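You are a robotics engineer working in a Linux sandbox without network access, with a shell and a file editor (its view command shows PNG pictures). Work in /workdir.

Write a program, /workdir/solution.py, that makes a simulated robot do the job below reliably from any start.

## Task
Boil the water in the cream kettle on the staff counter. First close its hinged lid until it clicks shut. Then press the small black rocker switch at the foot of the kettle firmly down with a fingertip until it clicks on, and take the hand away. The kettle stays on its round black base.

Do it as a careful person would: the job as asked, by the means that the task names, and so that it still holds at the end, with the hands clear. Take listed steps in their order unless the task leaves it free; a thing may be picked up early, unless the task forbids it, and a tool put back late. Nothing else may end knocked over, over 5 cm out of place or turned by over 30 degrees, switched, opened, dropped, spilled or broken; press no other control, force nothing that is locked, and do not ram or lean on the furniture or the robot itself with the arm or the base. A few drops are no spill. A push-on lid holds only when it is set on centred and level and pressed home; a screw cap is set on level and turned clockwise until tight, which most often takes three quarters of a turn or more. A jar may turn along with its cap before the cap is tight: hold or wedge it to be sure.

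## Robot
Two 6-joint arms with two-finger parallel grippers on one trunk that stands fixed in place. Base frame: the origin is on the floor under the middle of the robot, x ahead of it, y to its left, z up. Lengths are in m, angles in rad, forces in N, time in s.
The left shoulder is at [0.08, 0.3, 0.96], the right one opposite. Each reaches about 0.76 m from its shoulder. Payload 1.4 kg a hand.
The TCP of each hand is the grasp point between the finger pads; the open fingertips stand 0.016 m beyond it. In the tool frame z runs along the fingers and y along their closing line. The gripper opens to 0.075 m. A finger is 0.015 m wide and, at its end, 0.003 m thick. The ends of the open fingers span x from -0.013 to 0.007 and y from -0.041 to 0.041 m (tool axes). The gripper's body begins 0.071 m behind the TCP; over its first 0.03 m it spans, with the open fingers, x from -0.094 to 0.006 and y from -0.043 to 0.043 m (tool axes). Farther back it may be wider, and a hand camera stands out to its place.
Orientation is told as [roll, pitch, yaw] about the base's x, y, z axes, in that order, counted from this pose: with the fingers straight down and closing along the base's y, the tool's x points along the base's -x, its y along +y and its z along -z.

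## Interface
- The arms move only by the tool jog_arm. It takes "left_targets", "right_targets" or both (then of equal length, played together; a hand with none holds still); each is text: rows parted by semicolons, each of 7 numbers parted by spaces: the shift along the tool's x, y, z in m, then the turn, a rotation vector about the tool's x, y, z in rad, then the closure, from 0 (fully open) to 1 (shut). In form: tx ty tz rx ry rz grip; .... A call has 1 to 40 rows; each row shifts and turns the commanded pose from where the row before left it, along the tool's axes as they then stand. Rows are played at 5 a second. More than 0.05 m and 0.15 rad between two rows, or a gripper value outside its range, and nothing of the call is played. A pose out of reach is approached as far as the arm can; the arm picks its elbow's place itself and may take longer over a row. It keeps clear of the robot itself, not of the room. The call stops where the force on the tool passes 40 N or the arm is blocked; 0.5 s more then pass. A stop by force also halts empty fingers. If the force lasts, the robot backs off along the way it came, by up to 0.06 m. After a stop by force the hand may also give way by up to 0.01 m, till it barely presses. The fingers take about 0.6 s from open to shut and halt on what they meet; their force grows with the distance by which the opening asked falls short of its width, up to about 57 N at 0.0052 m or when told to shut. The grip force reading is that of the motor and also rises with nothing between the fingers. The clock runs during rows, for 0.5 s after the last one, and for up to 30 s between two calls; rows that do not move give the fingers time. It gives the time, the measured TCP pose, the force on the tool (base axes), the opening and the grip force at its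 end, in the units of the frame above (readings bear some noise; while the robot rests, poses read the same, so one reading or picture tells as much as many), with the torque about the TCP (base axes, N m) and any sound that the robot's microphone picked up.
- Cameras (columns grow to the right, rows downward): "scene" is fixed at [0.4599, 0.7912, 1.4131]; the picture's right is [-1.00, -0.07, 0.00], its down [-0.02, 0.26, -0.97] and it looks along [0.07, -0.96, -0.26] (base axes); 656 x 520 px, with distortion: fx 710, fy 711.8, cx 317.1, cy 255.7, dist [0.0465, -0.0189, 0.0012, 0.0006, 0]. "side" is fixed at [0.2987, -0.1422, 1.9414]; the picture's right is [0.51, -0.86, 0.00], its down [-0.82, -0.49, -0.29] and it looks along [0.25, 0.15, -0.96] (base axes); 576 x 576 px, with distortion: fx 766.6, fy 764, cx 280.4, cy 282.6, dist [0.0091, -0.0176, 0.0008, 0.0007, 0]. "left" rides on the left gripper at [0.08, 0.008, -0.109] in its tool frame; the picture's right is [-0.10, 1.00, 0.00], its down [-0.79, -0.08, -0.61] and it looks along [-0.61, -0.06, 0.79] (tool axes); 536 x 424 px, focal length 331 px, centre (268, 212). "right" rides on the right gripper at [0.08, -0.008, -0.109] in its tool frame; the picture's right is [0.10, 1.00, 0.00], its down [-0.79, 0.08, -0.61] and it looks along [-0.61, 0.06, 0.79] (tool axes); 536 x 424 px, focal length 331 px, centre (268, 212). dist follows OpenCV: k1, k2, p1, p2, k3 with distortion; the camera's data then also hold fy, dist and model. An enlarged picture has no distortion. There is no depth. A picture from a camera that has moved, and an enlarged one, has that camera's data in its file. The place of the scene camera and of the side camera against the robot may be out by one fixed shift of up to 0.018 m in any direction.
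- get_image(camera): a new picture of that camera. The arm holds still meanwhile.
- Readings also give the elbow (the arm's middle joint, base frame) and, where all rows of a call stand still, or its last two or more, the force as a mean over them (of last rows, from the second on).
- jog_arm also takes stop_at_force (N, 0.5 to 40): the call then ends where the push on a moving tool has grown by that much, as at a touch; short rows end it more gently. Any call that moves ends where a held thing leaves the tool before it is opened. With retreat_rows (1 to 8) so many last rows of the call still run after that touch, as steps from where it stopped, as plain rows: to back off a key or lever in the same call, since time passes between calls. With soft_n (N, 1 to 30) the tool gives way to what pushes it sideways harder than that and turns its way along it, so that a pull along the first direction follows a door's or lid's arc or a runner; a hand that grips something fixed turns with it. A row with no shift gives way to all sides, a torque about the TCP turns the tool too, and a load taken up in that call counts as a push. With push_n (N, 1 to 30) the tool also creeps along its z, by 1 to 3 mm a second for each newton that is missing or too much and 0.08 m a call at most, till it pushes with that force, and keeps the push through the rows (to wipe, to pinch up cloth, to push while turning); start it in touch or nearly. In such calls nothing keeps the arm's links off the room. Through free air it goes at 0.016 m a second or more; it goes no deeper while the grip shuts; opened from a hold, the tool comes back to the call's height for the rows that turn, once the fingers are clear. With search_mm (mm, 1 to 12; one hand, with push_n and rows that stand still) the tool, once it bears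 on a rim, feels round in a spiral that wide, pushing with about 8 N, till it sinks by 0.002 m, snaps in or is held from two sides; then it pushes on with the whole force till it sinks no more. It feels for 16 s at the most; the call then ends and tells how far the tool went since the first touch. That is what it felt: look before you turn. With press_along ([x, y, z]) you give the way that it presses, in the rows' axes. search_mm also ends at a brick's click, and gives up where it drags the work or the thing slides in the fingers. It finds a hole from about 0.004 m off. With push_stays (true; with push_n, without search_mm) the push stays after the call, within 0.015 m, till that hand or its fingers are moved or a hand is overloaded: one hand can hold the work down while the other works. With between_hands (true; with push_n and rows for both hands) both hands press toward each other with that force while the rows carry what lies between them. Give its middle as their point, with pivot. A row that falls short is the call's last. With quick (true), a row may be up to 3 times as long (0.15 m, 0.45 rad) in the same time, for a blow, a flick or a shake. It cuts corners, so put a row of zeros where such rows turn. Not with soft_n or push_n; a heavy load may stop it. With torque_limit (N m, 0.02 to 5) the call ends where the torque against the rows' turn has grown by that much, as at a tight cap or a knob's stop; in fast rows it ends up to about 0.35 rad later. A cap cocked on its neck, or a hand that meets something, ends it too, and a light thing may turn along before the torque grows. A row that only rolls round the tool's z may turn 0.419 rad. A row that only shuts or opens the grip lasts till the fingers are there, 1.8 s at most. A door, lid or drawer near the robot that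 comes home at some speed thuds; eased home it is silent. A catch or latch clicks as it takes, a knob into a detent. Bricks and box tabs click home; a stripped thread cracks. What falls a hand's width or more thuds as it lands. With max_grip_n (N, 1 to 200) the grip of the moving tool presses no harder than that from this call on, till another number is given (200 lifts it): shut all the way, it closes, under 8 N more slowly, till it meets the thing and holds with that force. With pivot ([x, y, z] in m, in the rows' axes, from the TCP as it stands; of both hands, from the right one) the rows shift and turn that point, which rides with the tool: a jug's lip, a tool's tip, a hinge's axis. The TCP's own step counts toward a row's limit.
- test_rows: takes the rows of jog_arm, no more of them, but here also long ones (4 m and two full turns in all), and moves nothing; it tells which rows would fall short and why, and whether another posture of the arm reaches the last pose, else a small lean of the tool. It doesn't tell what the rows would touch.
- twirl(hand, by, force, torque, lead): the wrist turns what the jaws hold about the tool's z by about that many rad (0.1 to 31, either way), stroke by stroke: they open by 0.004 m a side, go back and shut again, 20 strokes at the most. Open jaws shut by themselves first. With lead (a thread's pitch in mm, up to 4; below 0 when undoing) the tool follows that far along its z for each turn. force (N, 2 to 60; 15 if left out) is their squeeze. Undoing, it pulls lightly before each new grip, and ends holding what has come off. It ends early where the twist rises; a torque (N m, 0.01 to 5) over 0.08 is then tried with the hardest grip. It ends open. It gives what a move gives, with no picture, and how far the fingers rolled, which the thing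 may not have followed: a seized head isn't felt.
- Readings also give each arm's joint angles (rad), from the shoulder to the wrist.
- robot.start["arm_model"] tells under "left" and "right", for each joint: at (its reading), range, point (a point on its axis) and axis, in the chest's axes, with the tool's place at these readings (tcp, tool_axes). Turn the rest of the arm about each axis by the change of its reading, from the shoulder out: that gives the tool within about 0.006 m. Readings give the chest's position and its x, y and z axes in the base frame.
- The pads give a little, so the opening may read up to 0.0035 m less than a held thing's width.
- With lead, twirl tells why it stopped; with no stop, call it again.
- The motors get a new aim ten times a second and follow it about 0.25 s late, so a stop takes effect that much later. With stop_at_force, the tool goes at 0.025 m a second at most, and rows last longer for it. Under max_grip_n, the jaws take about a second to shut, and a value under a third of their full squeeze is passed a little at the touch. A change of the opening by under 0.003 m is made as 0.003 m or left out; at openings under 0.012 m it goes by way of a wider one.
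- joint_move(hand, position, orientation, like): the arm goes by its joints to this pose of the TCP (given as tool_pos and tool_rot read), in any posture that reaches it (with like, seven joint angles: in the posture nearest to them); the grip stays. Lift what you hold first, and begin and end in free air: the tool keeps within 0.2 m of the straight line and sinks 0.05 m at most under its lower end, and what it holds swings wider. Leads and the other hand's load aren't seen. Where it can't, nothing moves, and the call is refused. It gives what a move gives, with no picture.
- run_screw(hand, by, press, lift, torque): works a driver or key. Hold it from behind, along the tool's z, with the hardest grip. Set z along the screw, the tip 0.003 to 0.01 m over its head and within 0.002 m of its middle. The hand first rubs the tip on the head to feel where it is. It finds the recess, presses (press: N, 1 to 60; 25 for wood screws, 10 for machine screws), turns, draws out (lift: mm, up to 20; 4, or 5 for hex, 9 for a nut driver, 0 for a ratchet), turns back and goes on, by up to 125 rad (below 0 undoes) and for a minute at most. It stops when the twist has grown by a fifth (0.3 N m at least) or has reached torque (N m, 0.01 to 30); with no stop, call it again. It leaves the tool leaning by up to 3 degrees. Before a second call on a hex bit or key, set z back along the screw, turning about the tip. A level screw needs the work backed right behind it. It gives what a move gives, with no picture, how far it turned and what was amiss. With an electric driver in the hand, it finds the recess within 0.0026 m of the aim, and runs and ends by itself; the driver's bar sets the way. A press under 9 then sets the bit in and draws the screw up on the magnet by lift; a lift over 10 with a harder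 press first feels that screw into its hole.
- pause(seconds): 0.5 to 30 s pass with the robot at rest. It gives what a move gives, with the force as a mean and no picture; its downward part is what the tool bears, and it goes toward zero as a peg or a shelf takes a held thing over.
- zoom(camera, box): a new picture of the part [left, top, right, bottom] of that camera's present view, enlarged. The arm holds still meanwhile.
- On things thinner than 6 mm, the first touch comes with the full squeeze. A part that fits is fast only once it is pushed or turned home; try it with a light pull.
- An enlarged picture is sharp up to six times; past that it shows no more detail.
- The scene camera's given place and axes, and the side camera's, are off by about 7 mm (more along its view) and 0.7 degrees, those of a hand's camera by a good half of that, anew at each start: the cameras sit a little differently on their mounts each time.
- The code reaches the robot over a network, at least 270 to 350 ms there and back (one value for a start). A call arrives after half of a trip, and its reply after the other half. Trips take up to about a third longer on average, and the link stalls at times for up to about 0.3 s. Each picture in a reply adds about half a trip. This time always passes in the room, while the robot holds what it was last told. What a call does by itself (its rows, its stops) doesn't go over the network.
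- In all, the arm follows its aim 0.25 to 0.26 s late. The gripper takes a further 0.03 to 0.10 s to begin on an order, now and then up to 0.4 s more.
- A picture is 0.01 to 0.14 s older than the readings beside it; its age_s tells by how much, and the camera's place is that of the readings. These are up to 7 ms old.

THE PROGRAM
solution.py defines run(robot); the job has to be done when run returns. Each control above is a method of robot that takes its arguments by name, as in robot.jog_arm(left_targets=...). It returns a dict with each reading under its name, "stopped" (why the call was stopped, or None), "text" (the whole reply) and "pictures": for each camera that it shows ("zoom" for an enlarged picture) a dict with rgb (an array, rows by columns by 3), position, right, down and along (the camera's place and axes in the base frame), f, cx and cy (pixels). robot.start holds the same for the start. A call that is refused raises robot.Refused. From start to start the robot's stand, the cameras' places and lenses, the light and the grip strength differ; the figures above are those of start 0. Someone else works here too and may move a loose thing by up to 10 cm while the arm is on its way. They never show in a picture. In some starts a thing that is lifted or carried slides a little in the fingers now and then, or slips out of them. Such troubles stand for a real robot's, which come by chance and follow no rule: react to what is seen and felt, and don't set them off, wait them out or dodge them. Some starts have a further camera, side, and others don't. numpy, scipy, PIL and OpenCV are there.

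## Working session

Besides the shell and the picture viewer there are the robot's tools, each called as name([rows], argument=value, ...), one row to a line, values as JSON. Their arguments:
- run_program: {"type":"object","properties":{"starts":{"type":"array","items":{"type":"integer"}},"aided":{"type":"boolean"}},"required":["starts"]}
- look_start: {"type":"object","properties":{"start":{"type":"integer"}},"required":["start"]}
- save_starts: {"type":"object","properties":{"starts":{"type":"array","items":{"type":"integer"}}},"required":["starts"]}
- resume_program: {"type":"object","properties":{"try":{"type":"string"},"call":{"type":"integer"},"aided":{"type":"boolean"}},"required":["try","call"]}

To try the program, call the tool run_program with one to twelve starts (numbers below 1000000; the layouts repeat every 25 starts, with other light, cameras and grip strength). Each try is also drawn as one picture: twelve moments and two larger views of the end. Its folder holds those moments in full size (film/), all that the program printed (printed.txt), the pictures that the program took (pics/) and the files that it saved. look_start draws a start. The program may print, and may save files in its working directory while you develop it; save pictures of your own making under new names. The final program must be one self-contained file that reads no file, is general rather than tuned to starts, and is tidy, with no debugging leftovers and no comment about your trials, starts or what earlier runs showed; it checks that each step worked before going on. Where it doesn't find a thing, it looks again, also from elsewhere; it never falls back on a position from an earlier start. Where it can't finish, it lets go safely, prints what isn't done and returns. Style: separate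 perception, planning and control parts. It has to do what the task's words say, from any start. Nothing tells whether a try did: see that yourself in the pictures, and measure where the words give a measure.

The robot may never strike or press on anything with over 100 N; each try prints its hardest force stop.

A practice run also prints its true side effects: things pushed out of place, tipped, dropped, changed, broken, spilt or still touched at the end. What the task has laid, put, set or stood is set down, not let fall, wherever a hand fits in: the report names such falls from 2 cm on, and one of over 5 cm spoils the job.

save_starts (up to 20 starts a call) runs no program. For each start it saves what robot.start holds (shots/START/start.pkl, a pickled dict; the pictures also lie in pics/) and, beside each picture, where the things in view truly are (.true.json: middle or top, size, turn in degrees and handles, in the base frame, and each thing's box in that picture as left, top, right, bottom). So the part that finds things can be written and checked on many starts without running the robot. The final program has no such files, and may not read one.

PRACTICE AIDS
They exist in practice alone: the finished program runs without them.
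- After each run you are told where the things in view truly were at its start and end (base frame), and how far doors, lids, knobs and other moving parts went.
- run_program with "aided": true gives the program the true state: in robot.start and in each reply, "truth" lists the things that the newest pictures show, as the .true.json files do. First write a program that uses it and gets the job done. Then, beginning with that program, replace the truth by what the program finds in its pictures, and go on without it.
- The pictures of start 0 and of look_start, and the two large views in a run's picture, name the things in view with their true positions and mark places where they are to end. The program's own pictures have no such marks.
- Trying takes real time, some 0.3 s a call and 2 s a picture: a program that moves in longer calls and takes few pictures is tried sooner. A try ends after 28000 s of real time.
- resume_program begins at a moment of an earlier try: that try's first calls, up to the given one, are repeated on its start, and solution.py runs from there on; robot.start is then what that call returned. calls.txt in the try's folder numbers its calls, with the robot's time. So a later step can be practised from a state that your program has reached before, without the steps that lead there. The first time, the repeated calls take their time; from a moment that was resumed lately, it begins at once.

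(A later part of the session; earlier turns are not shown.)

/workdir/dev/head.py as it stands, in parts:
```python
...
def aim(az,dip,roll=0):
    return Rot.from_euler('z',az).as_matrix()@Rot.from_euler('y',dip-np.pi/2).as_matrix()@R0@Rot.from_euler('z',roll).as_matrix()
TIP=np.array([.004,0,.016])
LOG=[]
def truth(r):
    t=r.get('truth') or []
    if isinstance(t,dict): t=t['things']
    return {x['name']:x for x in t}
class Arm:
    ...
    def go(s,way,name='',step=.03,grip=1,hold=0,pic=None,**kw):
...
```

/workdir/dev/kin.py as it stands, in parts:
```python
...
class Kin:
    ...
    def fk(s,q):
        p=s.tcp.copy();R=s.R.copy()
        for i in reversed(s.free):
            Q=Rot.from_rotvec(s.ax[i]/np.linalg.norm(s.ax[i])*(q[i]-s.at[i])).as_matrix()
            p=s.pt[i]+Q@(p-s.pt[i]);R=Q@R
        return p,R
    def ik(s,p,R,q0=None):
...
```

```bash
cd /workdir; d=$(ls -d runs/* | tail -1); grep -v '^left_\|^chest' $d/printed.txt
```

```text
pre t 4.1 cmd [ 0.52 -0.21  1.17] tip [ 0.5213 -0.2129  1.1695] drot [-0.2  0.  -0.3] F [-1.3, 0.0, -0.9] stop None {} lid 81.8 sw -0.0 [0.69, -0.081, 0.974] -90.0 0
behind t 6.7 cmd [ 0.67   -0.1433  1.1753] tip [ 0.6698 -0.148   1.1794] drot [-0.3 -0.7 -0.1] F [-10.5, -2.8, -6.5] stop None {} lid 81.8 sw -0.0 [0.69, -0.081, 0.974] -90.0 0
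arc75 t 10.3 cmd [ 0.67   -0.0977  1.1592] tip [ 0.6686 -0.1013  1.1684] drot [ 0.1 -0.7 -0.1] F [-2.8, -3.0, -0.9] stop None {} lid 80.3 sw 0.0 [0.69, -0.081, 0.974] -90.0 0
arc60 t 13.0 cmd [ 0.67   -0.0764  1.1526] tip [ 0.6675 -0.0801  1.158 ] drot [-0.  -0.1  0.1] F [2.3, -0.2, 2.8] stop None {} lid 2.9 sw 0.0 [0.69, -0.081, 0.974] -90.0 0
arc45 t 15.6 cmd [ 0.67   -0.0576  1.1408] tip [ 0.6688 -0.0607  1.143 ] drot [-0.1  0.1  0.1] F [-4.0, -2.7, -0.1] stop None {} lid 2.9 sw 0.0 [0.69, -0.081, 0.974] -90.0 0
arc30 t 18.3 cmd [ 0.67   -0.0424  1.1244] tip [ 0.668  -0.0461  1.1343] drot [ 0.2 -0.7  0.1] F [1.5, -0.5, 1.7] stop None {} lid 2.9 sw 0.0 [0.69, -0.081, 0.974] -90.0 0
arc15 t 21.0 cmd [ 0.67   -0.032   1.1047] tip [ 0.6693 -0.0342  1.1139] drot [ 0.2 -0.6  0.1] F [2.5, -0.4, 3.1] stop None {} lid 2.9 sw 0.0 [0.69, -0.081, 0.974] -90.0 0
arc8 t 23.2 cmd [ 0.67   -0.0289  1.0948] tip [ 0.6684 -0.0311  1.1031] drot [ 0.1 -0.4  0.1] F [1.9, -1.0, 2.1] stop None {} lid 2.9 sw 0.0 [0.69, -0.081, 0.974] -90.0 0
press0.010 t 25.9 cmd [ 0.67  -0.027  1.085] tip [ 0.6719 -0.0286  1.1013] drot [ 0.8 -2.1  0.2] F [2.3, 0.1, 3.6] stop None {} lid 2.8 sw 0.0 [0.69, -0.081, 0.974] -90.0 0
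press0.005 t 27.7 cmd [ 0.67  -0.027  1.08 ] tip [ 0.6731 -0.0276  1.1013] drot [ 1.2 -3.   0.2] F [0.3, 0.1, 2.2] stop None {} lid 2.8 sw 0.0 [0.69, -0.081, 0.974] -90.0 0
press0.000 t 29.5 cmd [ 0.67  -0.027  1.075] tip [ 0.6738 -0.0268  1.1008] drot [ 1.5 -3.7  0.3] F [-0.1, 0.1, 3.5] stop None {} lid 2.7 sw 0.0 [0.69, -0.081, 0.974] -90.0 0
press-0.005 t 31.3 cmd [ 0.67  -0.027  1.07 ] tip [ 0.6742 -0.0256  1.1009] drot [ 1.8 -4.4  0.3] F [3.5, 1.7, 3.6] stop None {} lid 2.7 sw 0.0 [0.69, -0.081, 0.974] -90.0 0
press-0.010 t 33.1 cmd [ 0.67  -0.027  1.065] tip [ 0.6748 -0.0252  1.1003] drot [ 2.1 -5.1  0.3] F [3.4, 0.8, 4.1] stop None {} lid 2.7 sw 0.0 [0.69, -0.081, 0.974] -90.0 0
press-0.015 t 34.9 cmd [ 0.67  -0.027  1.06 ] tip [ 0.6755 -0.0257  1.0999] drot [ 2.5 -5.9  0.3] F [4.6, 2.2, 4.2] stop None {} lid 2.6 sw 0.0 [0.69, -0.081, 0.974] -90.0 0
press-0.020 t 36.6 cmd [ 0.67  -0.027  1.055] tip [ 0.6754 -0.025   1.0999] drot [ 2.9 -6.8  0.3] F [4.8, 2.4, 4.4] stop None {} lid 2.6 sw 0.0 [0.69, -0.081, 0.974] -90.0 0
press-0.030 t 38.9 cmd [ 0.67  -0.027  1.045] tip [ 0.6763 -0.0241  1.0996] drot [ 3.4 -7.9  0.3] F [3.7, 1.3, 5.8] stop None {} lid 2.5 sw 0.0 [0.69, -0.081, 0.974] -90.0 0
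press-0.040 t 41.1 cmd [ 0.67  -0.027  1.035] tip [ 0.6761 -0.0238  1.099 ] drot [ 4.  -9.2  0.3] F [2.8, 1.2, 6.7] stop None {} lid 2.5 sw 0.0 [0.69, -0.081, 0.974] -90.0 0
up t 43.2 cmd [ 0.67  -0.027  1.125] tip [ 0.6669 -0.0289  1.1289] drot [ 0.2 -0.6  0.3] F [-9.1, -5.4, -4.7] stop None {} lid 2.9 sw 0.0 [0.69, -0.081, 0.974] -90.0 0
presw t 47.2 cmd [ 0.542  -0.1251  0.982 ] tip [ 0.5407 -0.1265  0.9834] drot [ 0.4 -0.7  0. ] F [-3.0, 0.0, -0.4] stop None {} lid 2.9 sw 0.0 [0.69, -0.081, 0.974] -90.0 0
over t 49.6 cmd [ 0.589 -0.108  0.932] tip [ 0.5857 -0.1103  0.9323] drot [0.1 0.2 0.1] F [-7.4, -1.9, -2.6] stop None {} lid 2.9 sw 0.0 [0.69, -0.081, 0.974] -90.0 0
sw0.010 t 52.9 cmd [ 0.589 -0.108  0.912] tip [ 0.5884 -0.1086  0.9173] drot [ 0.3 -0.3  0.2] F [0.9, 0.2, 2.0] stop None {} lid 2.9 sw 0.0 [0.69, -0.081, 0.974] -90.0 0
sw0.005 t 55.1 cmd [ 0.589 -0.108  0.907] tip [ 0.5886 -0.1081  0.9141] drot [ 0.3 -0.5  0.2] F [1.1, -0.9, 1.4] stop None {} lid 2.9 sw 0.0 [0.69, -0.081, 0.974] -90.0 0
sw0.000 t 57.4 cmd [ 0.589 -0.108  0.902] tip [ 0.5894 -0.1075  0.9104] drot [ 0.4 -0.6  0.2] F [0.7, 0.2, 1.7] stop None {} lid 2.9 sw 0.0 [0.69, -0.081, 0.974] -90.0 0
sw-0.005 t 59.7 cmd [ 0.589 -0.108  0.897] tip [ 0.5898 -0.1071  0.9087] drot [ 0.4 -0.8  0.2] F [1.4, -0.3, 5.3] stop None {} lid 2.9 sw 0.7 [0.69, -0.081, 0.974] -90.0 0
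sw-0.010 t 62.0 cmd [ 0.589 -0.108  0.892] tip [ 0.5898 -0.107   0.9073] drot [ 0.5 -1.   0.3] F [0.9, 0.5, 5.3] stop None {} lid 2.9 sw 2.1 [0.69, -0.081, 0.974] -90.0 0
sw-0.015 t 64.3 cmd [ 0.589 -0.108  0.887] tip [ 0.5887 -0.1079  0.8977] drot [ 0.5 -0.9  0.2] F [-3.9, -1.5, 2.1] stop None {'heard': 'click'} lid 2.9 sw 14.0 [0.69, -0.081, 0.974] -90.0 0
t: 64.3
right_tool_pos: [0.5817, -0.1105, 0.9124]
right_tool_rot: [0.004, -0.716, 0.349]
right_force: [-3.9, -1.5, 2.1]
right_torque: [-0.02, 0.05, -0.01]
right_grip_width: 0.0
right_finger_force: 44.0
right_joint angles: [0.347, 0.663, 0.0, 1.33, 0.433, 1.567, -0.002]
right_elbow: [0.2319, -0.2379, 1.1679]
right joints allow a turn about the tool's z of: [2.094, -2.094]
heard: click
off t 66.9 cmd [ 0.589 -0.108  0.932] tip [ 0.5878 -0.1087  0.9282] drot [0.1 0.3 0.1] F [-3.3, -1.9, -5.8] stop None {} lid 2.9 sw 14.0 [0.69, -0.081, 0.974] -90.0 0
away t 69.6 cmd [ 0.5138 -0.1353  0.982 ] tip [ 0.517  -0.134   0.9774] drot [ 0.2 -0.1  0.1] F [5.8, 1.3, 2.3] stop None {} lid 2.9 sw 14.0 [0.69, -0.081, 0.974] -90.0 0
```

```bash
cd /workdir; cat > dev/mont.py <<'E'
import pickle,sys,re
from PIL import Image,ImageDraw
d,pat,out=sys.argv[1:4]
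L=pickle.load(open(d+'/log.pkl','rb'))
I=[(n+' '+c,p['rgb']) for n,r in L for c,p in r.get('pictures',{}).items() if re.search(pat,n+' '+c)]
nc=4;W,H=492,390
M=Image.new('RGB',(nc*W,H*((len(I)+nc-1)//nc)))
for j,(n,a) in enumerate(I):
    im=Image.fromarray(a);im.thumbnail((W,H));ImageDraw.Draw(im).text((4,4),n,fill=(255,0,0));M.paste(im,(j%nc*W,j//nc*H))
M.save(out)
E
python3 dev/mont.py runs/004_start0 '^pre |behind|arc75|arc8 |press-0.040|up |sw-0.010' pics/a.png
```

```text
(no output)
```

View /workdir/pics/a.png

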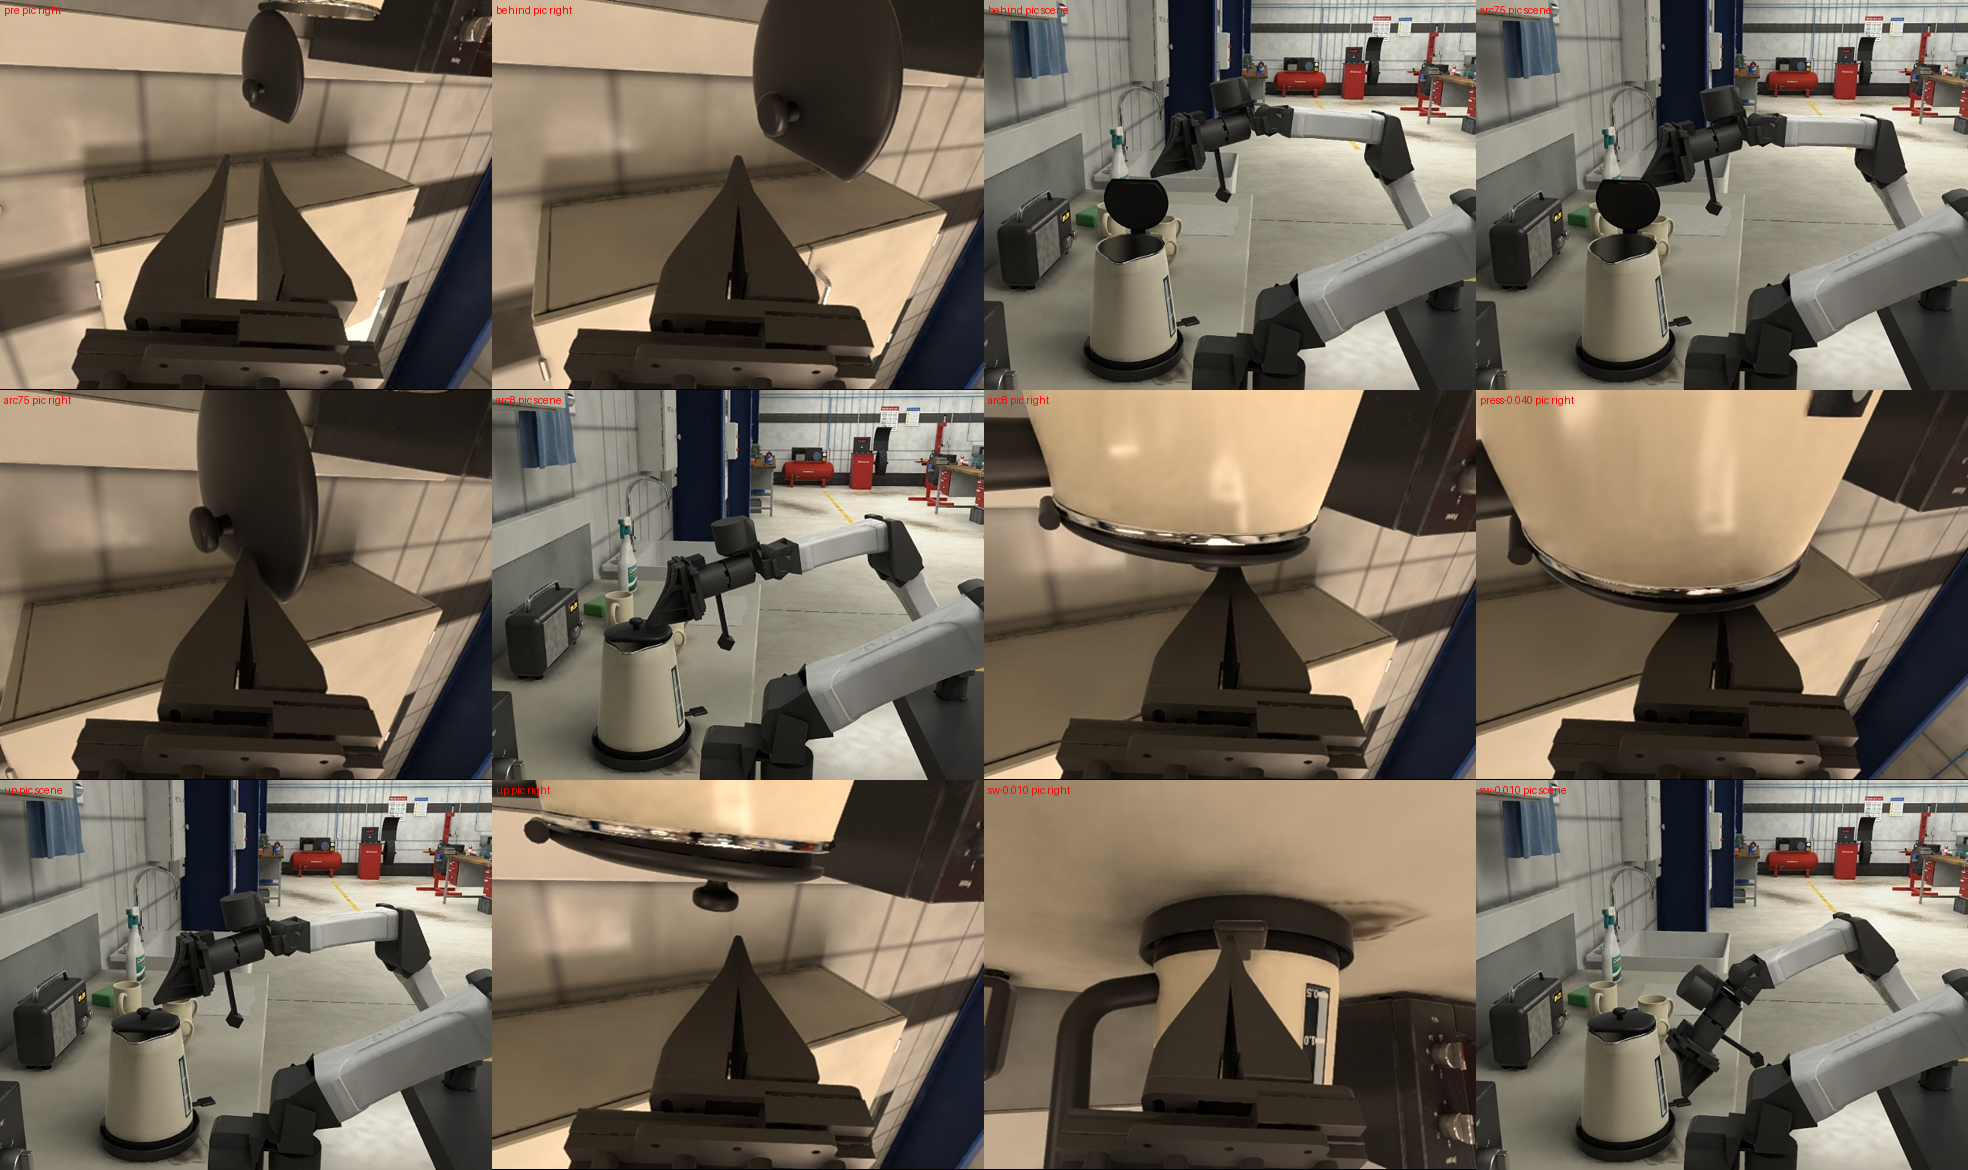

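```bash
cd /workdir; sed -n '/^class Kin/,/return q,np/p' dev/kin.py > dev/kinonly.py; (cat dev/head.py; echo "from scipy.optimize import least_squares"; cat dev/kinonly.py) > dev/head2.py; cat >> dev/head2.py <<'E'
def tipfk(K,q):
    p,R=K.fk(q);return p+R@TIP,R
def jac(K,q):
    J=np.zeros((3,7));p=tipfk(K,q)[0]
    for i in K.free:
        d=np.array(q,float);d[i]+=1e-5;J[:,i]=(tipfk(K,d)[0]-p)/1e-5
    return J
def jac6(K,q):
    J=np.zeros((6,7));p,R=K.fk(q)
    for i in K.free:
        d=np.array(q,float);d[i]+=1e-5;p1,R1=K.fk(d);J[:3,i]=(p1-p)/1e-5;J[3:,i]=Rot.from_matrix(R1@R.T).as_rotvec()/1e-5
    return J
KP=np.array([80,80,80,80,10,10,10.])
E
cat dev/head2.py > solution.py; cat >> solution.py <<'E'
def run(robot):
    T=truth(robot.start);b=np.array(T['kettle base']['centre']);H=np.array(T['kettle lid']['pivot'])
    A=Arm(robot,'right');K=Kin(robot.start['arm_model']['right'],np.array(robot.start['chest position']))
    az=np.arctan2(b[1]+.3,b[0]-.06)+.05
    R=aim(az,np.radians(8))
    def lid(a,r=.085,n=.008,x=-.02):
        a=np.radians(a);return H+[x,r*np.cos(a)-n*np.sin(a),r*np.sin(a)+n*np.cos(a)]
    def ramp(name,forces):
        q0=np.array(A.r['right_joint angles']);qc,e=K.ik(A.p,A.R,q0);J=jac(K,q0)
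        for F in forces:
            q=qc+J.T@[0,0,-F]/KP
            r=A.go([tipfk(K,q)],name+'%d'%F,step=.008,pic=['scene'])
            qm=np.array(r['right_joint angles'])
            print('     dq',(q-qm).round(3),'tau',(jac6(K,qm).T@-np.r_[r['right_force'],r['right_torque']]).round(2))
            if 'click' in r['text'] or r['stopped']: break
        A.go([tipfk(K,qc+J.T@[0,0,-f]/KP) for f in np.linspace(F,0,5)[1:]],'release',step=.02,pic=['scene'])
    A.go([([.42,-.28,1.05],aim(.1,1.0)),([.52,b[1]-.16,1.17],R)],'pre')
    A.go([(lid(82,.095,.045),R)],'behind')
    A.go([(lid(a),R) for a in (80,70,60)],'arc',step=.006,pic=['scene'])
    R=aim(az,np.radians(15 if b[1]<.02 else 10))
    A.go([(lid(0,r=.095,n=.05),R)],'over',step=.01,pic=['right'])
    A.go([(lid(0,r=.095,n=.005),R)],'touch',step=.005,pic=['right'])
    ramp('lid',range(3,31,3))
    A.go([(lid(0,n=.05),R)],'up',pic=['scene','right'])
    S=np.array(T['kettle switch']['handles'][0])
    az=np.arctan2(S[1]+.3,S[0]-.06);R2=aim(az,np.radians(50));u=np.array([np.cos(az),np.sin(az),0])
    A.go([(lid(0,n=.05)-.13*u,R),(S-.05*u+[0,0,.08],R2)],'presw',pic=['right'])
    A.go([(S+[0,0,.03],R2)],'over',step=.015,pic=['right'])
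    A.go([(S+[0,0,.0],R2)],'touch',step=.005,pic=['right'])
    ramp('sw',range(2,16,2))
    A.go([(S+[0,0,.03],R2)],'off',step=.015,pic=['right'])
    A.go([(S-.08*u+[0,0,.08],R2)],'away',pic=['right'])
    pickle.dump(LOG,open('log.pkl','wb'))
E
```

```text
(no output)
```

run_program(starts=[0,1,2], aided=true)

```text
start 0: the program ran to its end; ended at 52 s after 39 calls; force stops 0; side effects: none; picture: runs/005_start0/film.png
truly, at the start (base frame, m): kettle lid middle [0.691, -0.103, 1.132], turned to 81.8 degrees (shut 0.0, open 82.0); kettle switch middle [0.593, -0.105, 0.898], turned to -0.0 degrees (shut 0.0, open 14.0); mug middle [0.72, -0.4, 0.907], turned -155.0 degrees; microwave timer dial middle [0.74, 0.326, 0.957], turned to 0.0 degrees (shut 0.0, open 300.0); kettle middle [0.69, -0.081, 0.974], turned -90.0 degrees; microwave power dial middle [0.74, 0.326, 1.054], turned to 180.0 degrees (shut 0.0, open 180.0); kettle base middle [0.69, -0.05, 0.871], turned -90.0 degrees; mug middle [0.72, -0.55, 0.907], turned -129.0 degrees; spoon drawer middle [0.718, 0.5, 0.718], slid to 0.0 (shut 0.0, open 0.36)
truly, at the end (base frame, m): kettle lid middle [0.691, -0.053, 1.075], turned to -0.0 degrees (shut 0.0, open 82.0); kettle switch middle [0.594, -0.105, 0.889], turned to 14.0 degrees (shut 0.0, open 14.0); kettle middle [0.69, -0.081, 0.974], turned -90.0 degrees; kettle base middle [0.69, -0.05, 0.871], turned -90.0 degrees; mug middle [0.72, -0.4, 0.907], turned -155.0 degrees; microwave timer dial middle [0.74, 0.326, 0.957], turned to 0.0 degrees (shut 0.0, open 300.0); microwave power dial middle [0.74, 0.326, 1.054], turned to 180.0 degrees (shut 0.0, open 180.0); spoon drawer middle [0.718, 0.5, 0.718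], slid to 0.0 (shut 0.0, open 0.36)
truly, parts that move: kettle lid turns from 0 (shut) to 82 (open) degrees: 81.8 at the start, -0 to 81.8 on the way, -0 at the end; kettle switch turns from 0 (shut) to 14 (open) degrees: -0 at the start, -0 to 14 on the way, 14 at the end; microwave timer dial turns from 0 (shut) to 300 (open) degrees: 0 at the start, 0 to 0 on the way, 0 at the end; microwave power dial turns from 0 (shut) to 180 (open) degrees: 180 at the start, 180 to 180 on the way, 180 at the end; spoon drawer slides from 0 (shut) to 360 (open) mm: 0 at the start, 0 to 0 on the way, 0 at the end
07 -0.04    0.9261] tip [ 0.6684 -0.0092  1.0856] drot [ 12.4 -24.8   1.4] F [2.0, 1.0, 12.0] stop None {'heard': 'click'} lid -0.0 sw 0.0 [0.69, -0.081, 0.974] -90.0 0
     dq [-0.006  0.102  0.     0.071  0.312  0.022 -0.001] tau [ 0.    7.58  0.    6.04  3.1  -0.03  0.02]
release t 28.0 cmd [ 0.67  -0.017  1.08 ] tip [ 0.6707 -0.0115  1.095 ] drot [ 1.3 -2.2  1. ] F [2.1, 0.8, -0.3] stop None {} lid -0.0 sw 0.0 [0.69, -0.081, 0.974] -90.0 0
up t 29.9 cmd [ 0.67  -0.027  1.125] tip [ 0.6677 -0.0246  1.1322] drot [ 0.6 -0.6  0.2] F [-12.9, -6.0, -6.3] stop None {} lid -0.0 sw 0.0 [0.69, -0.081, 0.974] -90.0 0
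presw t 34.0 cmd [ 0.542  -0.1251  0.982 ] tip [ 0.5439 -0.1229  0.9848] drot [ 0.3 -0.4  0.2] F [-3.1, 0.3, -0.9] stop None {} lid -0.0 sw 0.0 [0.69, -0.081, 0.974] -90.0 0
over t 36.4 cmd [ 0.589 -0.108  0.932] tip [ 0.5862 -0.1069  0.9326] drot [-0.   0.3  0.2] F [-4.9, -2.6, 0.1] stop None {} lid -0.0 sw 0.0 [0.69, -0.081, 0.974] -90.0 0
touch t 39.1 cmd [ 0.589 -0.108  0.902] tip [ 0.5903 -0.1058  0.9107] drot [ 0.3 -0.6  0.2] F [0.1, 0.7, 0.9] stop None {} lid -0.0 sw 0.0 [0.69, -0.081, 0.974] -90.0 0
sw2 t 41.1 cmd [ 0.5801 -0.1112  0.8879] tip [ 0.5901 -0.1059  0.9087] drot [ 1.4 -3.4  0.3] F [0.6, 1.1, 4.3] stop None {} lid -0.0 sw 0.5 [0.69, -0.081, 0.974] -90.0 0
     dq [-0.003  0.022  0.     0.014  0.026  0.004 -0.   ] tau [-0.44  2.25  0.    1.75  0.64  0.18 -0.1 ]
sw4 t 43.0 cmd [ 0.5708 -0.1146  0.8744] tip [ 0.5898 -0.1058  0.9068] drot [ 2.3 -6.   0.2] F [-0.7, -0.8, 4.2] stop None {} lid -0.0 sw 2.1 [0.69, -0.081, 0.974] -90.0 0
     dq [-0.003  0.036  0.     0.016  0.059  0.002 -0.   ] tau [ 0.29  2.12  0.    1.24  0.22 -0.1   0.02]
sw6 t 44.8 cmd [ 0.561  -0.1182  0.8615] tip [ 0.577  -0.1101  0.889 ] drot [ 2.1 -5.3  0.3] F [-3.4, -2.0, 8.2] stop None {'heard': 'click'} lid -0.0 sw 14.0 [0.69, -0.081, 0.974] -90.0 0
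     dq [-0.003  0.039  0.     0.003  0.055  0.005 -0.   ] tau [ 0.43  4.46  0.    2.31  0.44 -0.07 -0.06]
release t 46.9 cmd [ 0.589 -0.108  0.902] tip [ 0.581  -0.1093  0.8947] drot [-0.6  1.8  0.2] F [-5.2, -1.8, -1.8] stop None {} lid -0.0 sw 14.0 [0.69, -0.081, 0.974] -90.0 0
off t 48.7 cmd [ 0.589 -0.108  0.932] tip [ 0.5878 -0.1067  0.9241] drot [-0.2  0.7  0.4] F [-1.0, 0.6, -2.1] stop None {} lid -0.0 sw 14.0 [0.69, -0.081, 0.974] -90.0 0
away t 51.0 cmd [ 0.5138 -0.1353  0.982 ] tip [ 0.5177 -0.1341  0.9785] drot [-0.   0.   0.2] F [8.8, 3.6, 2.1] stop None {} lid -0.0 sw 14.0 [0.69, -0.081, 0.974] -90.0 0

start 1: the program ran to its end; ended at 57 s after 43 calls; force stops 0; side effects: none; picture: runs/005_start1/film.png
truly, at the start (base frame, m): kettle lid middle [0.691, -0.003, 1.132], turned to 81.8 degrees (shut 0.0, open 82.0); kettle switch middle [0.593, -0.005, 0.898], turned to -0.0 degrees (shut 0.0, open 14.0); mug middle [0.72, -0.3, 0.907], turned -155.0 degrees; mug middle [0.72, -0.45, 0.907], turned -129.0 degrees; microwave timer dial middle [0.74, 0.427, 0.957], turned to 0.0 degrees (shut 0.0, open 300.0); kettle base middle [0.69, 0.05, 0.871], turned -90.0 degrees; microwave power dial middle [0.74, 0.427, 1.054], turned to 180.0 degrees (shut 0.0, open 180.0); kettle middle [0.69, 0.019, 0.974], turned -90.0 degrees
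truly, at the end (base frame, m): kettle lid middle [0.691, 0.047, 1.075], turned to -0.0 degrees (shut 0.0, open 82.0); kettle switch middle [0.594, -0.005, 0.898], turned to -0.0 degrees (shut 0.0, open 14.0); kettle middle [0.691, 0.019, 0.974], turned -90.0 degrees; kettle base middle [0.69, 0.05, 0.871], turned -90.0 degrees; mug middle [0.72, -0.3, 0.907], turned -155.0 degrees; microwave timer dial middle [0.74, 0.427, 0.957], turned to 0.0 degrees (shut 0.0, open 300.0); microwave power dial middle [0.74, 0.427, 1.054], turned to 180.0 degrees (shut 0.0, open 180.0); mug middle [0.72, -0.45, 0.907], turned -129.0 degrees
truly, parts that move: kettle lid turns from 0 (shut) to 82 (open) degrees: 81.8 at the start, -0 to 81.8 on the way, -0 at the end; kettle switch turns from 0 (shut) to 14 (open) degrees: -0 at the start, -0 to 0.7 on the way, -0 at the end; microwave timer dial turns from 0 (shut) to 300 (open) degrees: 0 at the start, 0 to 0 on the way, 0 at the end; microwave power dial turns from 0 (shut) to 180 (open) degrees: 180 at the start, 180 to 180 on the way, 180 at the end
 3.66  0.01  0.08]
release t 31.6 cmd [0.67  0.083 1.08 ] tip [0.6688 0.0741 1.085 ] drot [ 0.7 -1.2  0.9] F [-6.2, -2.3, -2.6] stop None {} lid -0.0 sw 0.0 [0.69, 0.019, 0.974] -90.0 0
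up t 33.3 cmd [0.67  0.073 1.125] tip [0.6661 0.0595 1.1417] drot [ 0.9 -1.6  0.3] F [-8.3, -4.3, -4.5] stop None {} lid -0.0 sw 0.0 [0.69, 0.019, 0.974] -90.0 0
presw t 37.3 cmd [ 0.5452 -0.0322  0.982 ] tip [ 0.5432 -0.0427  0.9883] drot [ 0.9 -0.8  0.4] F [-3.8, -1.6, -0.3] stop None {} lid -0.0 sw 0.0 [0.69, 0.019, 0.974] -90.0 0
over t 39.6 cmd [ 0.589 -0.008  0.932] tip [ 0.5854 -0.0213  0.9379] drot [ 0.6 -0.3  0.3] F [-14.0, -6.2, -3.4] stop None {} lid -0.0 sw 0.0 [0.69, 0.019, 0.974] -90.0 0
touch t 42.4 cmd [ 0.589 -0.008  0.902] tip [ 0.5889 -0.0179  0.9141] drot [ 1.  -1.   0.4] F [6.0, 3.6, 2.9] stop None {} lid -0.0 sw 0.0 [0.69, 0.019, 0.974] -90.0 0
sw2 t 44.3 cmd [ 0.5809 -0.0126  0.8867] tip [ 0.5833 -0.0233  0.8982] drot [ 0.9 -1.4  0.3] F [0.6, 1.2, 1.5] stop None {} lid -0.0 sw 0.3 [0.69, 0.019, 0.974] -90.0 0
     dq [ 0.022  0.055  0.    -0.069  0.042  0.018  0.019] tau [-0.51  0.97  0.    0.87  0.48  0.13  0.03]
sw4 t 46.2 cmd [ 0.5723 -0.0174  0.872 ] tip [ 0.5813 -0.0249  0.8959] drot [ 2.  -3.4  0.2] F [4.3, 3.3, 3.9] stop None {} lid -0.0 sw 0.3 [0.69, 0.019, 0.974] -90.0 0
     dq [ 0.022  0.069  0.    -0.059  0.058  0.019  0.021] tau [-0.51  2.45  0.    2.61  1.59  0.13 -0.04]
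sw6 t 48.1 cmd [ 0.5634 -0.0225  0.8579] tip [ 0.5803 -0.0248  0.8945] drot [ 3.2 -5.6  0.4] F [6.6, 4.3, 6.6] stop None {} lid -0.0 sw 0.7 [0.69, 0.019, 0.974] -90.0 0
     dq [ 0.021  0.081  0.    -0.048  0.078  0.017  0.021] tau [-0.4   4.06  0.    4.13  2.4   0.17 -0.09]
sw8 t 50.2 cmd [ 0.554  -0.0277  0.8444] tip [ 0.5651 -0.0327  0.8617] drot [ 1.9 -2.9  0.3] F [11.5, 5.0, 4.2] stop None {'heard': 'click'} lid -0.0 sw -0.0 [0.69, 0.019, 0.974] -90.0 0
     dq [ 0.021  0.047  0.    -0.04   0.052  0.016  0.021] tau [ 0.54  3.24  0.    4.44  3.12 -0.17  0.05]
release t 52.3 cmd [ 0.589 -0.008  0.902] tip [ 0.5794 -0.0244  0.8845] drot [-1.6  2.8  0.3] F [-1.9, -1.6, -2.5] stop None {} lid -0.0 sw -0.0 [0.69, 0.019, 0.974] -90.0 0
off t 54.3 cmd [ 0.589 -0.008  0.932] tip [ 0.5877 -0.021   0.9232] drot [-0.4  0.7  0.3] F [-7.6, -3.0, -4.0] stop None {} lid -0.0 sw -0.0 [0.691, 0.019, 0.974] -90.0 0
away t 56.4 cmd [ 0.519  -0.0467  0.982 ] tip [ 0.5211 -0.0571  0.9831] drot [ 0.2 -0.5  0.2] F [6.2, 3.9, 2.5] stop None {} lid -0.0 sw -0.0 [0.691, 0.019, 0.974] -90.0 0

start 2: the program ran to its end; ended at 51 s after 39 calls; force stops 0; side effects: none; picture: runs/005_start2/film.png
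truly, at the start (base frame, m): kettle lid middle [0.691, -0.053, 1.132], turned to 81.8 degrees (shut 0.0, open 82.0); kettle switch middle [0.593, -0.055, 0.898], turned to -0.0 degrees (shut 0.0, open 14.0); mug middle [0.72, -0.35, 0.907], turned -155.0 degrees; mug middle [0.72, -0.5, 0.907], turned -129.0 degrees; kettle middle [0.69, -0.031, 0.974], turned -90.0 degrees; kettle base middle [0.69, 0.0, 0.871], turned -90.0 degrees; spoon drawer middle [0.718, 0.55, 0.718], slid to 0.0 (shut 0.0, open 0.36)
truly, at the end (base frame, m): kettle lid middle [0.691, -0.003, 1.075], turned to -0.0 degrees (shut 0.0, open 82.0); kettle switch middle [0.595, -0.055, 0.889], turned to 14.0 degrees (shut 0.0, open 14.0); kettle middle [0.69, -0.031, 0.974], turned -90.0 degrees; kettle base middle [0.69, 0.0, 0.871], turned -90.0 degrees; mug middle [0.72, -0.35, 0.907], turned -155.0 degrees; microwave timer dial middle [0.74, 0.377, 0.957], turned to 0.0 degrees (shut 0.0, open 300.0); microwave power dial middle [0.74, 0.377, 1.054], turned to 180.0 degrees (shut 0.0, open 180.0); spoon drawer middle [0.718, 0.55, 0.718], slid to 0.0 (shut 0.0, open 0.36)
truly, parts that move: kettle lid turns from 0 (shut) to 82 (open) degrees: 81.8 at the start, -0 to 81.8 on the way, -0 at the end; kettle switch turns from 0 (shut) to 14 (open) degrees: -0 at the start, -0 to 14 on the way, 14 at the end; spoon drawer slides from 0 (shut) to 360 (open) mm: 0 at the start, 0 to 0 on the way, 0 at the end; microwave power dial turns from 0 (shut) to 180 (open) degrees: 180 at the start, 180 to 180 on the way, 180 at the end; microwave timer dial turns from 0 (shut) to 300 (open) degrees: 0 at the start, 0 to 0 on the way, 0 at the end
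1  0.28 -0.    0.  ]
release t 25.5 cmd [0.67  0.033 1.08 ] tip [0.6701 0.0312 1.0818] drot [ 0.1 -0.4  0.3] F [7.1, 4.3, 1.9] stop None {} lid -0.0 sw 0.0 [0.69, -0.031, 0.974] -90.0 0
up t 27.6 cmd [0.67  0.023 1.125] tip [0.667  0.0213 1.1305] drot [ 0.3 -0.9 -0. ] F [4.7, 3.7, 2.8] stop None {} lid -0.0 sw 0.0 [0.69, -0.031, 0.974] -90.0 0
presw t 31.6 cmd [ 0.5435 -0.0788  0.982 ] tip [ 0.5431 -0.0804  0.9838] drot [ 0.4 -1.   0.3] F [-7.5, -3.5, -2.8] stop None {} lid -0.0 sw 0.0 [0.69, -0.031, 0.974] -90.0 0
over t 33.9 cmd [ 0.589 -0.058  0.932] tip [ 0.5863 -0.0605  0.9354] drot [ 0.1 -0.5  0.3] F [-11.7, -4.4, -3.3] stop None {} lid -0.0 sw 0.0 [0.69, -0.031, 0.974] -90.0 0
touch t 36.5 cmd [ 0.589 -0.058  0.902] tip [ 0.5917 -0.0596  0.9108] drot [ 0.4 -1.1  0.2] F [5.0, 3.4, 2.4] stop None {} lid -0.0 sw 0.0 [0.69, -0.031, 0.974] -90.0 0
sw2 t 38.5 cmd [ 0.5804 -0.062   0.8873] tip [ 0.5867 -0.0623  0.9003] drot [ 1.1 -2.2  0.2] F [6.7, 2.9, 5.2] stop None {} lid -0.0 sw 0.5 [0.69, -0.031, 0.974] -90.0 0
     dq [ 0.007  0.025  0.    -0.015  0.032  0.007  0.007] tau [ 0.11  3.11  0.    3.58  2.09 -0.07 -0.02]
sw4 t 40.4 cmd [ 0.5713 -0.0661  0.8732] tip [ 0.5861 -0.0626  0.8993] drot [ 2.2 -4.8  0.2] F [2.3, 2.5, 4.8] stop None {} lid -0.0 sw 0.6 [0.69, -0.031, 0.974] -90.0 0
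     dq [ 0.007  0.039  0.    -0.006  0.059  0.007  0.009] tau [-0.73  2.83  0.    2.56  1.28  0.18 -0.06]
sw6 t 42.3 cmd [ 0.5619 -0.0704  0.8597] tip [ 0.5854 -0.0619  0.898 ] drot [ 3.4 -7.2  0.3] F [-6.2, -2.0, 3.8] stop None {} lid -0.0 sw 1.0 [0.69, -0.031, 0.974] -90.0 0
     dq [0.005 0.051 0.    0.006 0.081 0.007 0.007] tau [-0.51  1.83  0.   -0.1  -0.9   0.2   0.03]
sw8 t 44.2 cmd [ 0.5521 -0.0749  0.8468] tip [ 0.5623 -0.0731  0.8594] drot [ 1.3 -2.8  0.3] F [-2.0, -0.1, 3.2] stop None {'heard': 'click'} lid -0.0 sw 14.0 [0.69, -0.031, 0.974] -90.0 0
     dq [ 0.007  0.021  0.    -0.007  0.04   0.007  0.01 ] tau [-0.39  1.58  0.    0.63 -0.09  0.15 -0.06]
release t 46.3 cmd [ 0.589 -0.058  0.902] tip [ 0.5771 -0.0677  0.8781] drot [-1.8  3.7  0. ] F [4.2, 2.3, -2.0] stop None {} lid -0.0 sw 14.0 [0.69, -0.031, 0.974] -90.0 0
off t 48.2 cmd [ 0.589 -0.058  0.932] tip [ 0.5876 -0.0615  0.9215] drot [-0.3  0.5  0.2] F [-5.5, -2.8, -3.9] stop None {} lid -0.0 sw 14.0 [0.69, -0.031, 0.974] -90.0 0
away t 50.3 cmd [ 0.5163 -0.0913  0.982 ] tip [ 0.5215 -0.0938  0.9801] drot [ 0.2 -0.6  0. ] F [7.8, 3.0, 2.2] stop None {} lid -0.0 sw 14.0 [0.69, -0.031, 0.974] -90.0 0
```

```bash
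cd /workdir; for d in $(ls -d runs/* | tail -3); do echo $d; sed '/^presw/,$d' $d/printed.txt | cut -c1-220; done
```

```text
runs/005_start0
pre t 3.7 cmd [ 0.52 -0.21  1.17] tip [ 0.521  -0.2138  1.1692] drot [-0.2  0.2 -0.3] F [1.5, -0.6, 3.0] stop None {} lid None sw None None None None
behind t 5.8 cmd [ 0.67   -0.1433  1.1753] tip [ 0.6697 -0.1482  1.1793] drot [-0.  -0.7  0.1] F [-10.3, -1.3, -6.2] stop None {} lid None sw None None None None
arc t 9.2 cmd [ 0.67   -0.0764  1.1526] tip [ 0.6679 -0.0783  1.1553] drot [-0.3  0.2  0.3] F [0.3, -1.1, 0.2] stop None {} lid 2.9 sw 0.0 [0.69, -0.081, 0.974] -90.0 0
over t 11.9 cmd [ 0.67  -0.017  1.125] tip [ 0.6697 -0.0203  1.1329] drot [ 0.3 -0.7  0.1] F [-2.8, -1.7, -0.8] stop None {} lid 2.9 sw 0.0 [0.69, -0.081, 0.974] -90.0 0
touch t 15.3 cmd [ 0.67  -0.017  1.08 ] tip [ 0.6766 -0.0154  1.1002] drot [ 1.3 -3.  -0. ] F [6.8, 3.4, 4.1] stop None {} lid 2.7 sw 0.0 [0.69, -0.081, 0.974] -90.0 0
lid3 t 17.9 cmd [ 0.6622 -0.0206  1.0386] tip [ 0.6728 -0.0163  1.0976] drot [ 4.1 -8.6  0.3] F [-1.2, 0.2, 4.0] stop None {} lid 2.5 sw 0.0 [0.69, -0.081, 0.974] -90.0 0
     dq [0.003 0.034 0.    0.022 0.109 0.008 0.   ] tau [-0.39  2.78  0.    1.91  0.88  0.05 -0.02]
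lid6 t 20.2 cmd [ 0.6513 -0.0257  0.999 ] tip [ 0.6699 -0.013   1.0953] drot [  6.7 -13.6   0.6] F [2.5, 1.2, 7.4] stop None {} lid 2.3 sw 0.0 [0.69, -0.081, 0.974] -90.0 0
     dq [-0.002  0.056  0.     0.056  0.154  0.01  -0.003] tau [-0.02  4.38  0.    3.72  1.97 -0.01  0.05]
lid9 t 22.6 cmd [ 0.6373 -0.0322  0.9613] tip [ 0.6691 -0.0105  1.0911] drot [  9.6 -19.1   1. ] F [2.8, 2.4, 10.1] stop None {} lid 2.0 sw 0.0 [0.69, -0.081, 0.974] -90.0 0
     dq [-0.006  0.077  0.     0.067  0.228  0.015 -0.005] tau [-0.67  6.02  0.    5.07  2.65  0.19 -0.04]
lid12 t 24.9 cmd [ 0.6207 -0.04    0.9261] tip [ 0.6684 -0.0092  1.0856] drot [ 12.4 -24.8   1.4] F [2.0, 1.0, 12.0] stop None {'heard': 'click'} lid -0.0 sw 0.0 [0.69, -0.081, 0.974] -90.0 0
     dq [-0.006  0.102  0.     0.071  0.312  0.022 -0.001] tau [ 0.    7.58  0.    6.04  3.1  -0.03  0.02]
release t 28.0 cmd [ 0.67  -0.017  1.08 ] tip [ 0.6707 -0.0115  1.095 ] drot [ 1.3 -2.2  1. ] F [2.1, 0.8, -0.3] stop None {} lid -0.0 sw 0.0 [0.69, -0.081, 0.974] -90.0 0
up t 29.9 cmd [ 0.67  -0.027  1.125] tip [ 0.6677 -0.0246  1.1322] drot [ 0.6 -0.6  0.2] F [-12.9, -6.0, -6.3] stop None {} lid -0.0 sw 0.0 [0.69, -0.081, 0.974] -90.0 0
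runs/005_start1
pre t 3.9 cmd [ 0.52 -0.11  1.17] tip [ 0.5182 -0.1114  1.1746] drot [ 0.1 -0.2 -0.3] F [-1.7, -0.6, -0.1] stop None {} lid None sw None None None None
behind t 6.0 cmd [ 0.67   -0.0433  1.1753] tip [ 0.667  -0.0452  1.1786] drot [ 0.2 -0.7  0.3] F [-12.4, -4.4, -7.1] stop None {} lid None sw None None None None
arc t 9.4 cmd [0.67   0.0236 1.1526] tip [0.6695 0.0216 1.1578] drot [-0.2 -0.9  0.4] F [-7.1, -3.0, -3.0] stop None {} lid 2.9 sw 0.0 [0.69, 0.019, 0.974] -90.0 0
over t 12.0 cmd [0.67  0.083 1.125] tip [0.6672 0.0659 1.1378] drot [ 0.5 -1.2  0.5] F [3.0, 0.7, 0.2] stop None {'right hand out of reach, approached as far as the arm can': 'row 6 (row 6: the arm is stretched; short by
touch t 15.3 cmd [0.67  0.083 1.08 ] tip [0.6721 0.0702 1.0899] drot [ 0.6 -1.6  0.2] F [7.0, 3.4, 2.6] stop None {} lid 2.8 sw 0.0 [0.69, 0.019, 0.974] -90.0 0
lid3 t 17.9 cmd [0.6646 0.0796 1.0352] tip [0.6715 0.069  1.0869] drot [ 4.1 -6.9  0.2] F [-7.3, -4.3, -0.4] stop None {} lid 2.6 sw 0.0 [0.69, 0.019, 0.974] -90.0 0
     dq [ 0.024  0.085  0.    -0.082  0.137  0.026  0.008] tau [-0.06  0.96  0.   -0.43 -0.67  0.04 -0.02]
lid6 t 20.4 cmd [0.6558 0.074  0.9919] tip [0.67   0.0691 1.0852] drot [  7.6 -12.4   0.3] F [3.4, 3.3, 6.4] stop None {} lid 2.3 sw 0.0 [0.69, 0.019, 0.974] -90.0 0
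     dq [ 0.023  0.114  0.    -0.07   0.209  0.028  0.008] tau [-0.75  3.77  0.    3.3   1.88  0.18 -0.02]
lid9 t 22.9 cmd [0.644  0.0666 0.9505] tip [0.6678 0.07   1.0813] drot [ 10.6 -17.1   0.5] F [-0.8, -0.6, 9.1] stop None {} lid 2.1 sw 0.0 [0.69, 0.019, 0.974] -90.0 0
     dq [ 0.019  0.139  0.    -0.045  0.257  0.026  0.008] tau [0.02 6.4  0.   4.41 2.11 0.03 0.06]
lid12 t 25.4 cmd [0.6293 0.0573 0.9113] tip [0.6663 0.0713 1.0785] drot [ 14.  -22.4   0.7] F [-1.0, -0.3, 12.6] stop None {} lid 1.8 sw 0.0 [0.69, 0.019, 0.974] -90.0 0
     dq [ 0.017  0.165  0.    -0.028  0.323  0.028  0.01 ] tau [-0.18  8.81  0.    6.13  2.95  0.04  0.01]
lid15 t 27.9 cmd [0.6119 0.0463 0.8748] tip [0.6632 0.075  1.0735] drot [ 17.4 -27.2   1.5] F [1.3, 0.4, 15.0] stop None {'heard': 'click'} lid -0.0 sw 0.0 [0.69, 0.019, 0.974] -90.0 0
     dq [ 0.014  0.184  0.    -0.001  0.379  0.038  0.011] tau [ 0.17 10.11  0.    7.34  3.66  0.01  0.08]
release t 31.6 cmd [0.67  0.083 1.08 ] tip [0.6688 0.0741 1.085 ] drot [ 0.7 -1.2  0.9] F [-6.2, -2.3, -2.6] stop None {} lid -0.0 sw 0.0 [0.69, 0.019, 0.974] -90.0 0
up t 33.3 cmd [0.67  0.073 1.125] tip [0.6661 0.0595 1.1417] drot [ 0.9 -1.6  0.3] F [-8.3, -4.3, -4.5] stop None {} lid -0.0 sw 0.0 [0.69, 0.019, 0.974] -90.0 0
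runs/005_start2
pre t 3.7 cmd [ 0.52 -0.16  1.17] tip [ 0.5184 -0.1625  1.1757] drot [-0.1 -0.7 -0.5] F [0.6, -0.6, 3.0] stop None {} lid None sw None None None None
behind t 5.8 cmd [ 0.67   -0.0933  1.1753] tip [ 0.6667 -0.0963  1.1782] drot [-0.2 -0.6  0.1] F [-9.7, -2.9, -6.0] stop None {} lid None sw None None None None
arc t 9.3 cmd [ 0.67   -0.0264  1.1526] tip [ 0.6688 -0.0289  1.1549] drot [-0.4 -0.   0. ] F [-7.8, -4.6, -4.1] stop None {} lid 2.9 sw 0.0 [0.69, -0.031, 0.974] -90.0 0
over t 12.0 cmd [0.67  0.033 1.125] tip [0.6683 0.0259 1.1376] drot [ 0.6 -1.7 -0.1] F [-3.0, -2.7, -0.6] stop None {'right hand out of reach, approached as far as the arm can': 'row 7 (row 7: the arm is stretched; short
touch t 15.3 cmd [0.67  0.033 1.08 ] tip [0.6738 0.0302 1.0852] drot [ 0.5 -1.4  0. ] F [11.2, 6.0, 4.7] stop None {} lid 2.7 sw 0.0 [0.69, -0.031, 0.974] -90.0 0
lid3 t 17.8 cmd [0.663  0.0292 1.038 ] tip [0.6723 0.0296 1.083 ] drot [ 3.5 -6.7  0. ] F [7.8, 3.8, 6.0] stop None {} lid 2.4 sw 0.0 [0.69, -0.031, 0.974] -90.0 0
     dq [ 0.007  0.038  0.    -0.01   0.105  0.006  0.005] tau [ 0.23  2.85  0.    3.29  2.23 -0.05  0.03]
lid6 t 20.3 cmd [0.653  0.0237 0.9976] tip [0.6705 0.0298 1.0801] drot [  6.5 -11.9   0.4] F [-5.3, -1.7, 4.3] stop None {} lid 2.0 sw 0.0 [0.69, -0.031, 0.974] -90.0 0
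     dq [0.007 0.066 0.    0.001 0.169 0.015 0.005] tau [-0.68  3.62  0.    1.8   0.48  0.15 -0.03]
lid9 t 22.6 cmd [0.6401 0.0166 0.9592] tip [0.6687 0.0319 1.0739] drot [  9.4 -16.8   0.7] F [-6.8, -3.8, 4.3] stop None {'heard': 'click'} lid -0.0 sw 0.0 [0.69, -0.031, 0.974] -90.0 0
     dq [0.005 0.085 0.    0.023 0.227 0.017 0.004] tau [ 0.06  3.95  0.    1.71  0.28 -0.    0.  ]
release t 25.5 cmd [0.67  0.033 1.08 ] tip [0.6701 0.0312 1.0818] drot [ 0.1 -0.4  0.3] F [7.1, 4.3, 1.9] stop None {} lid -0.0 sw 0.0 [0.69, -0.031, 0.974] -90.0 0
up t 27.6 cmd [0.67  0.023 1.125] tip [0.667  0.0213 1.1305] drot [ 0.3 -0.9 -0. ] F [4.7, 3.7, 2.8] stop None {} lid -0.0 sw 0.0 [0.69, -0.031, 0.974] -90.0 0
```

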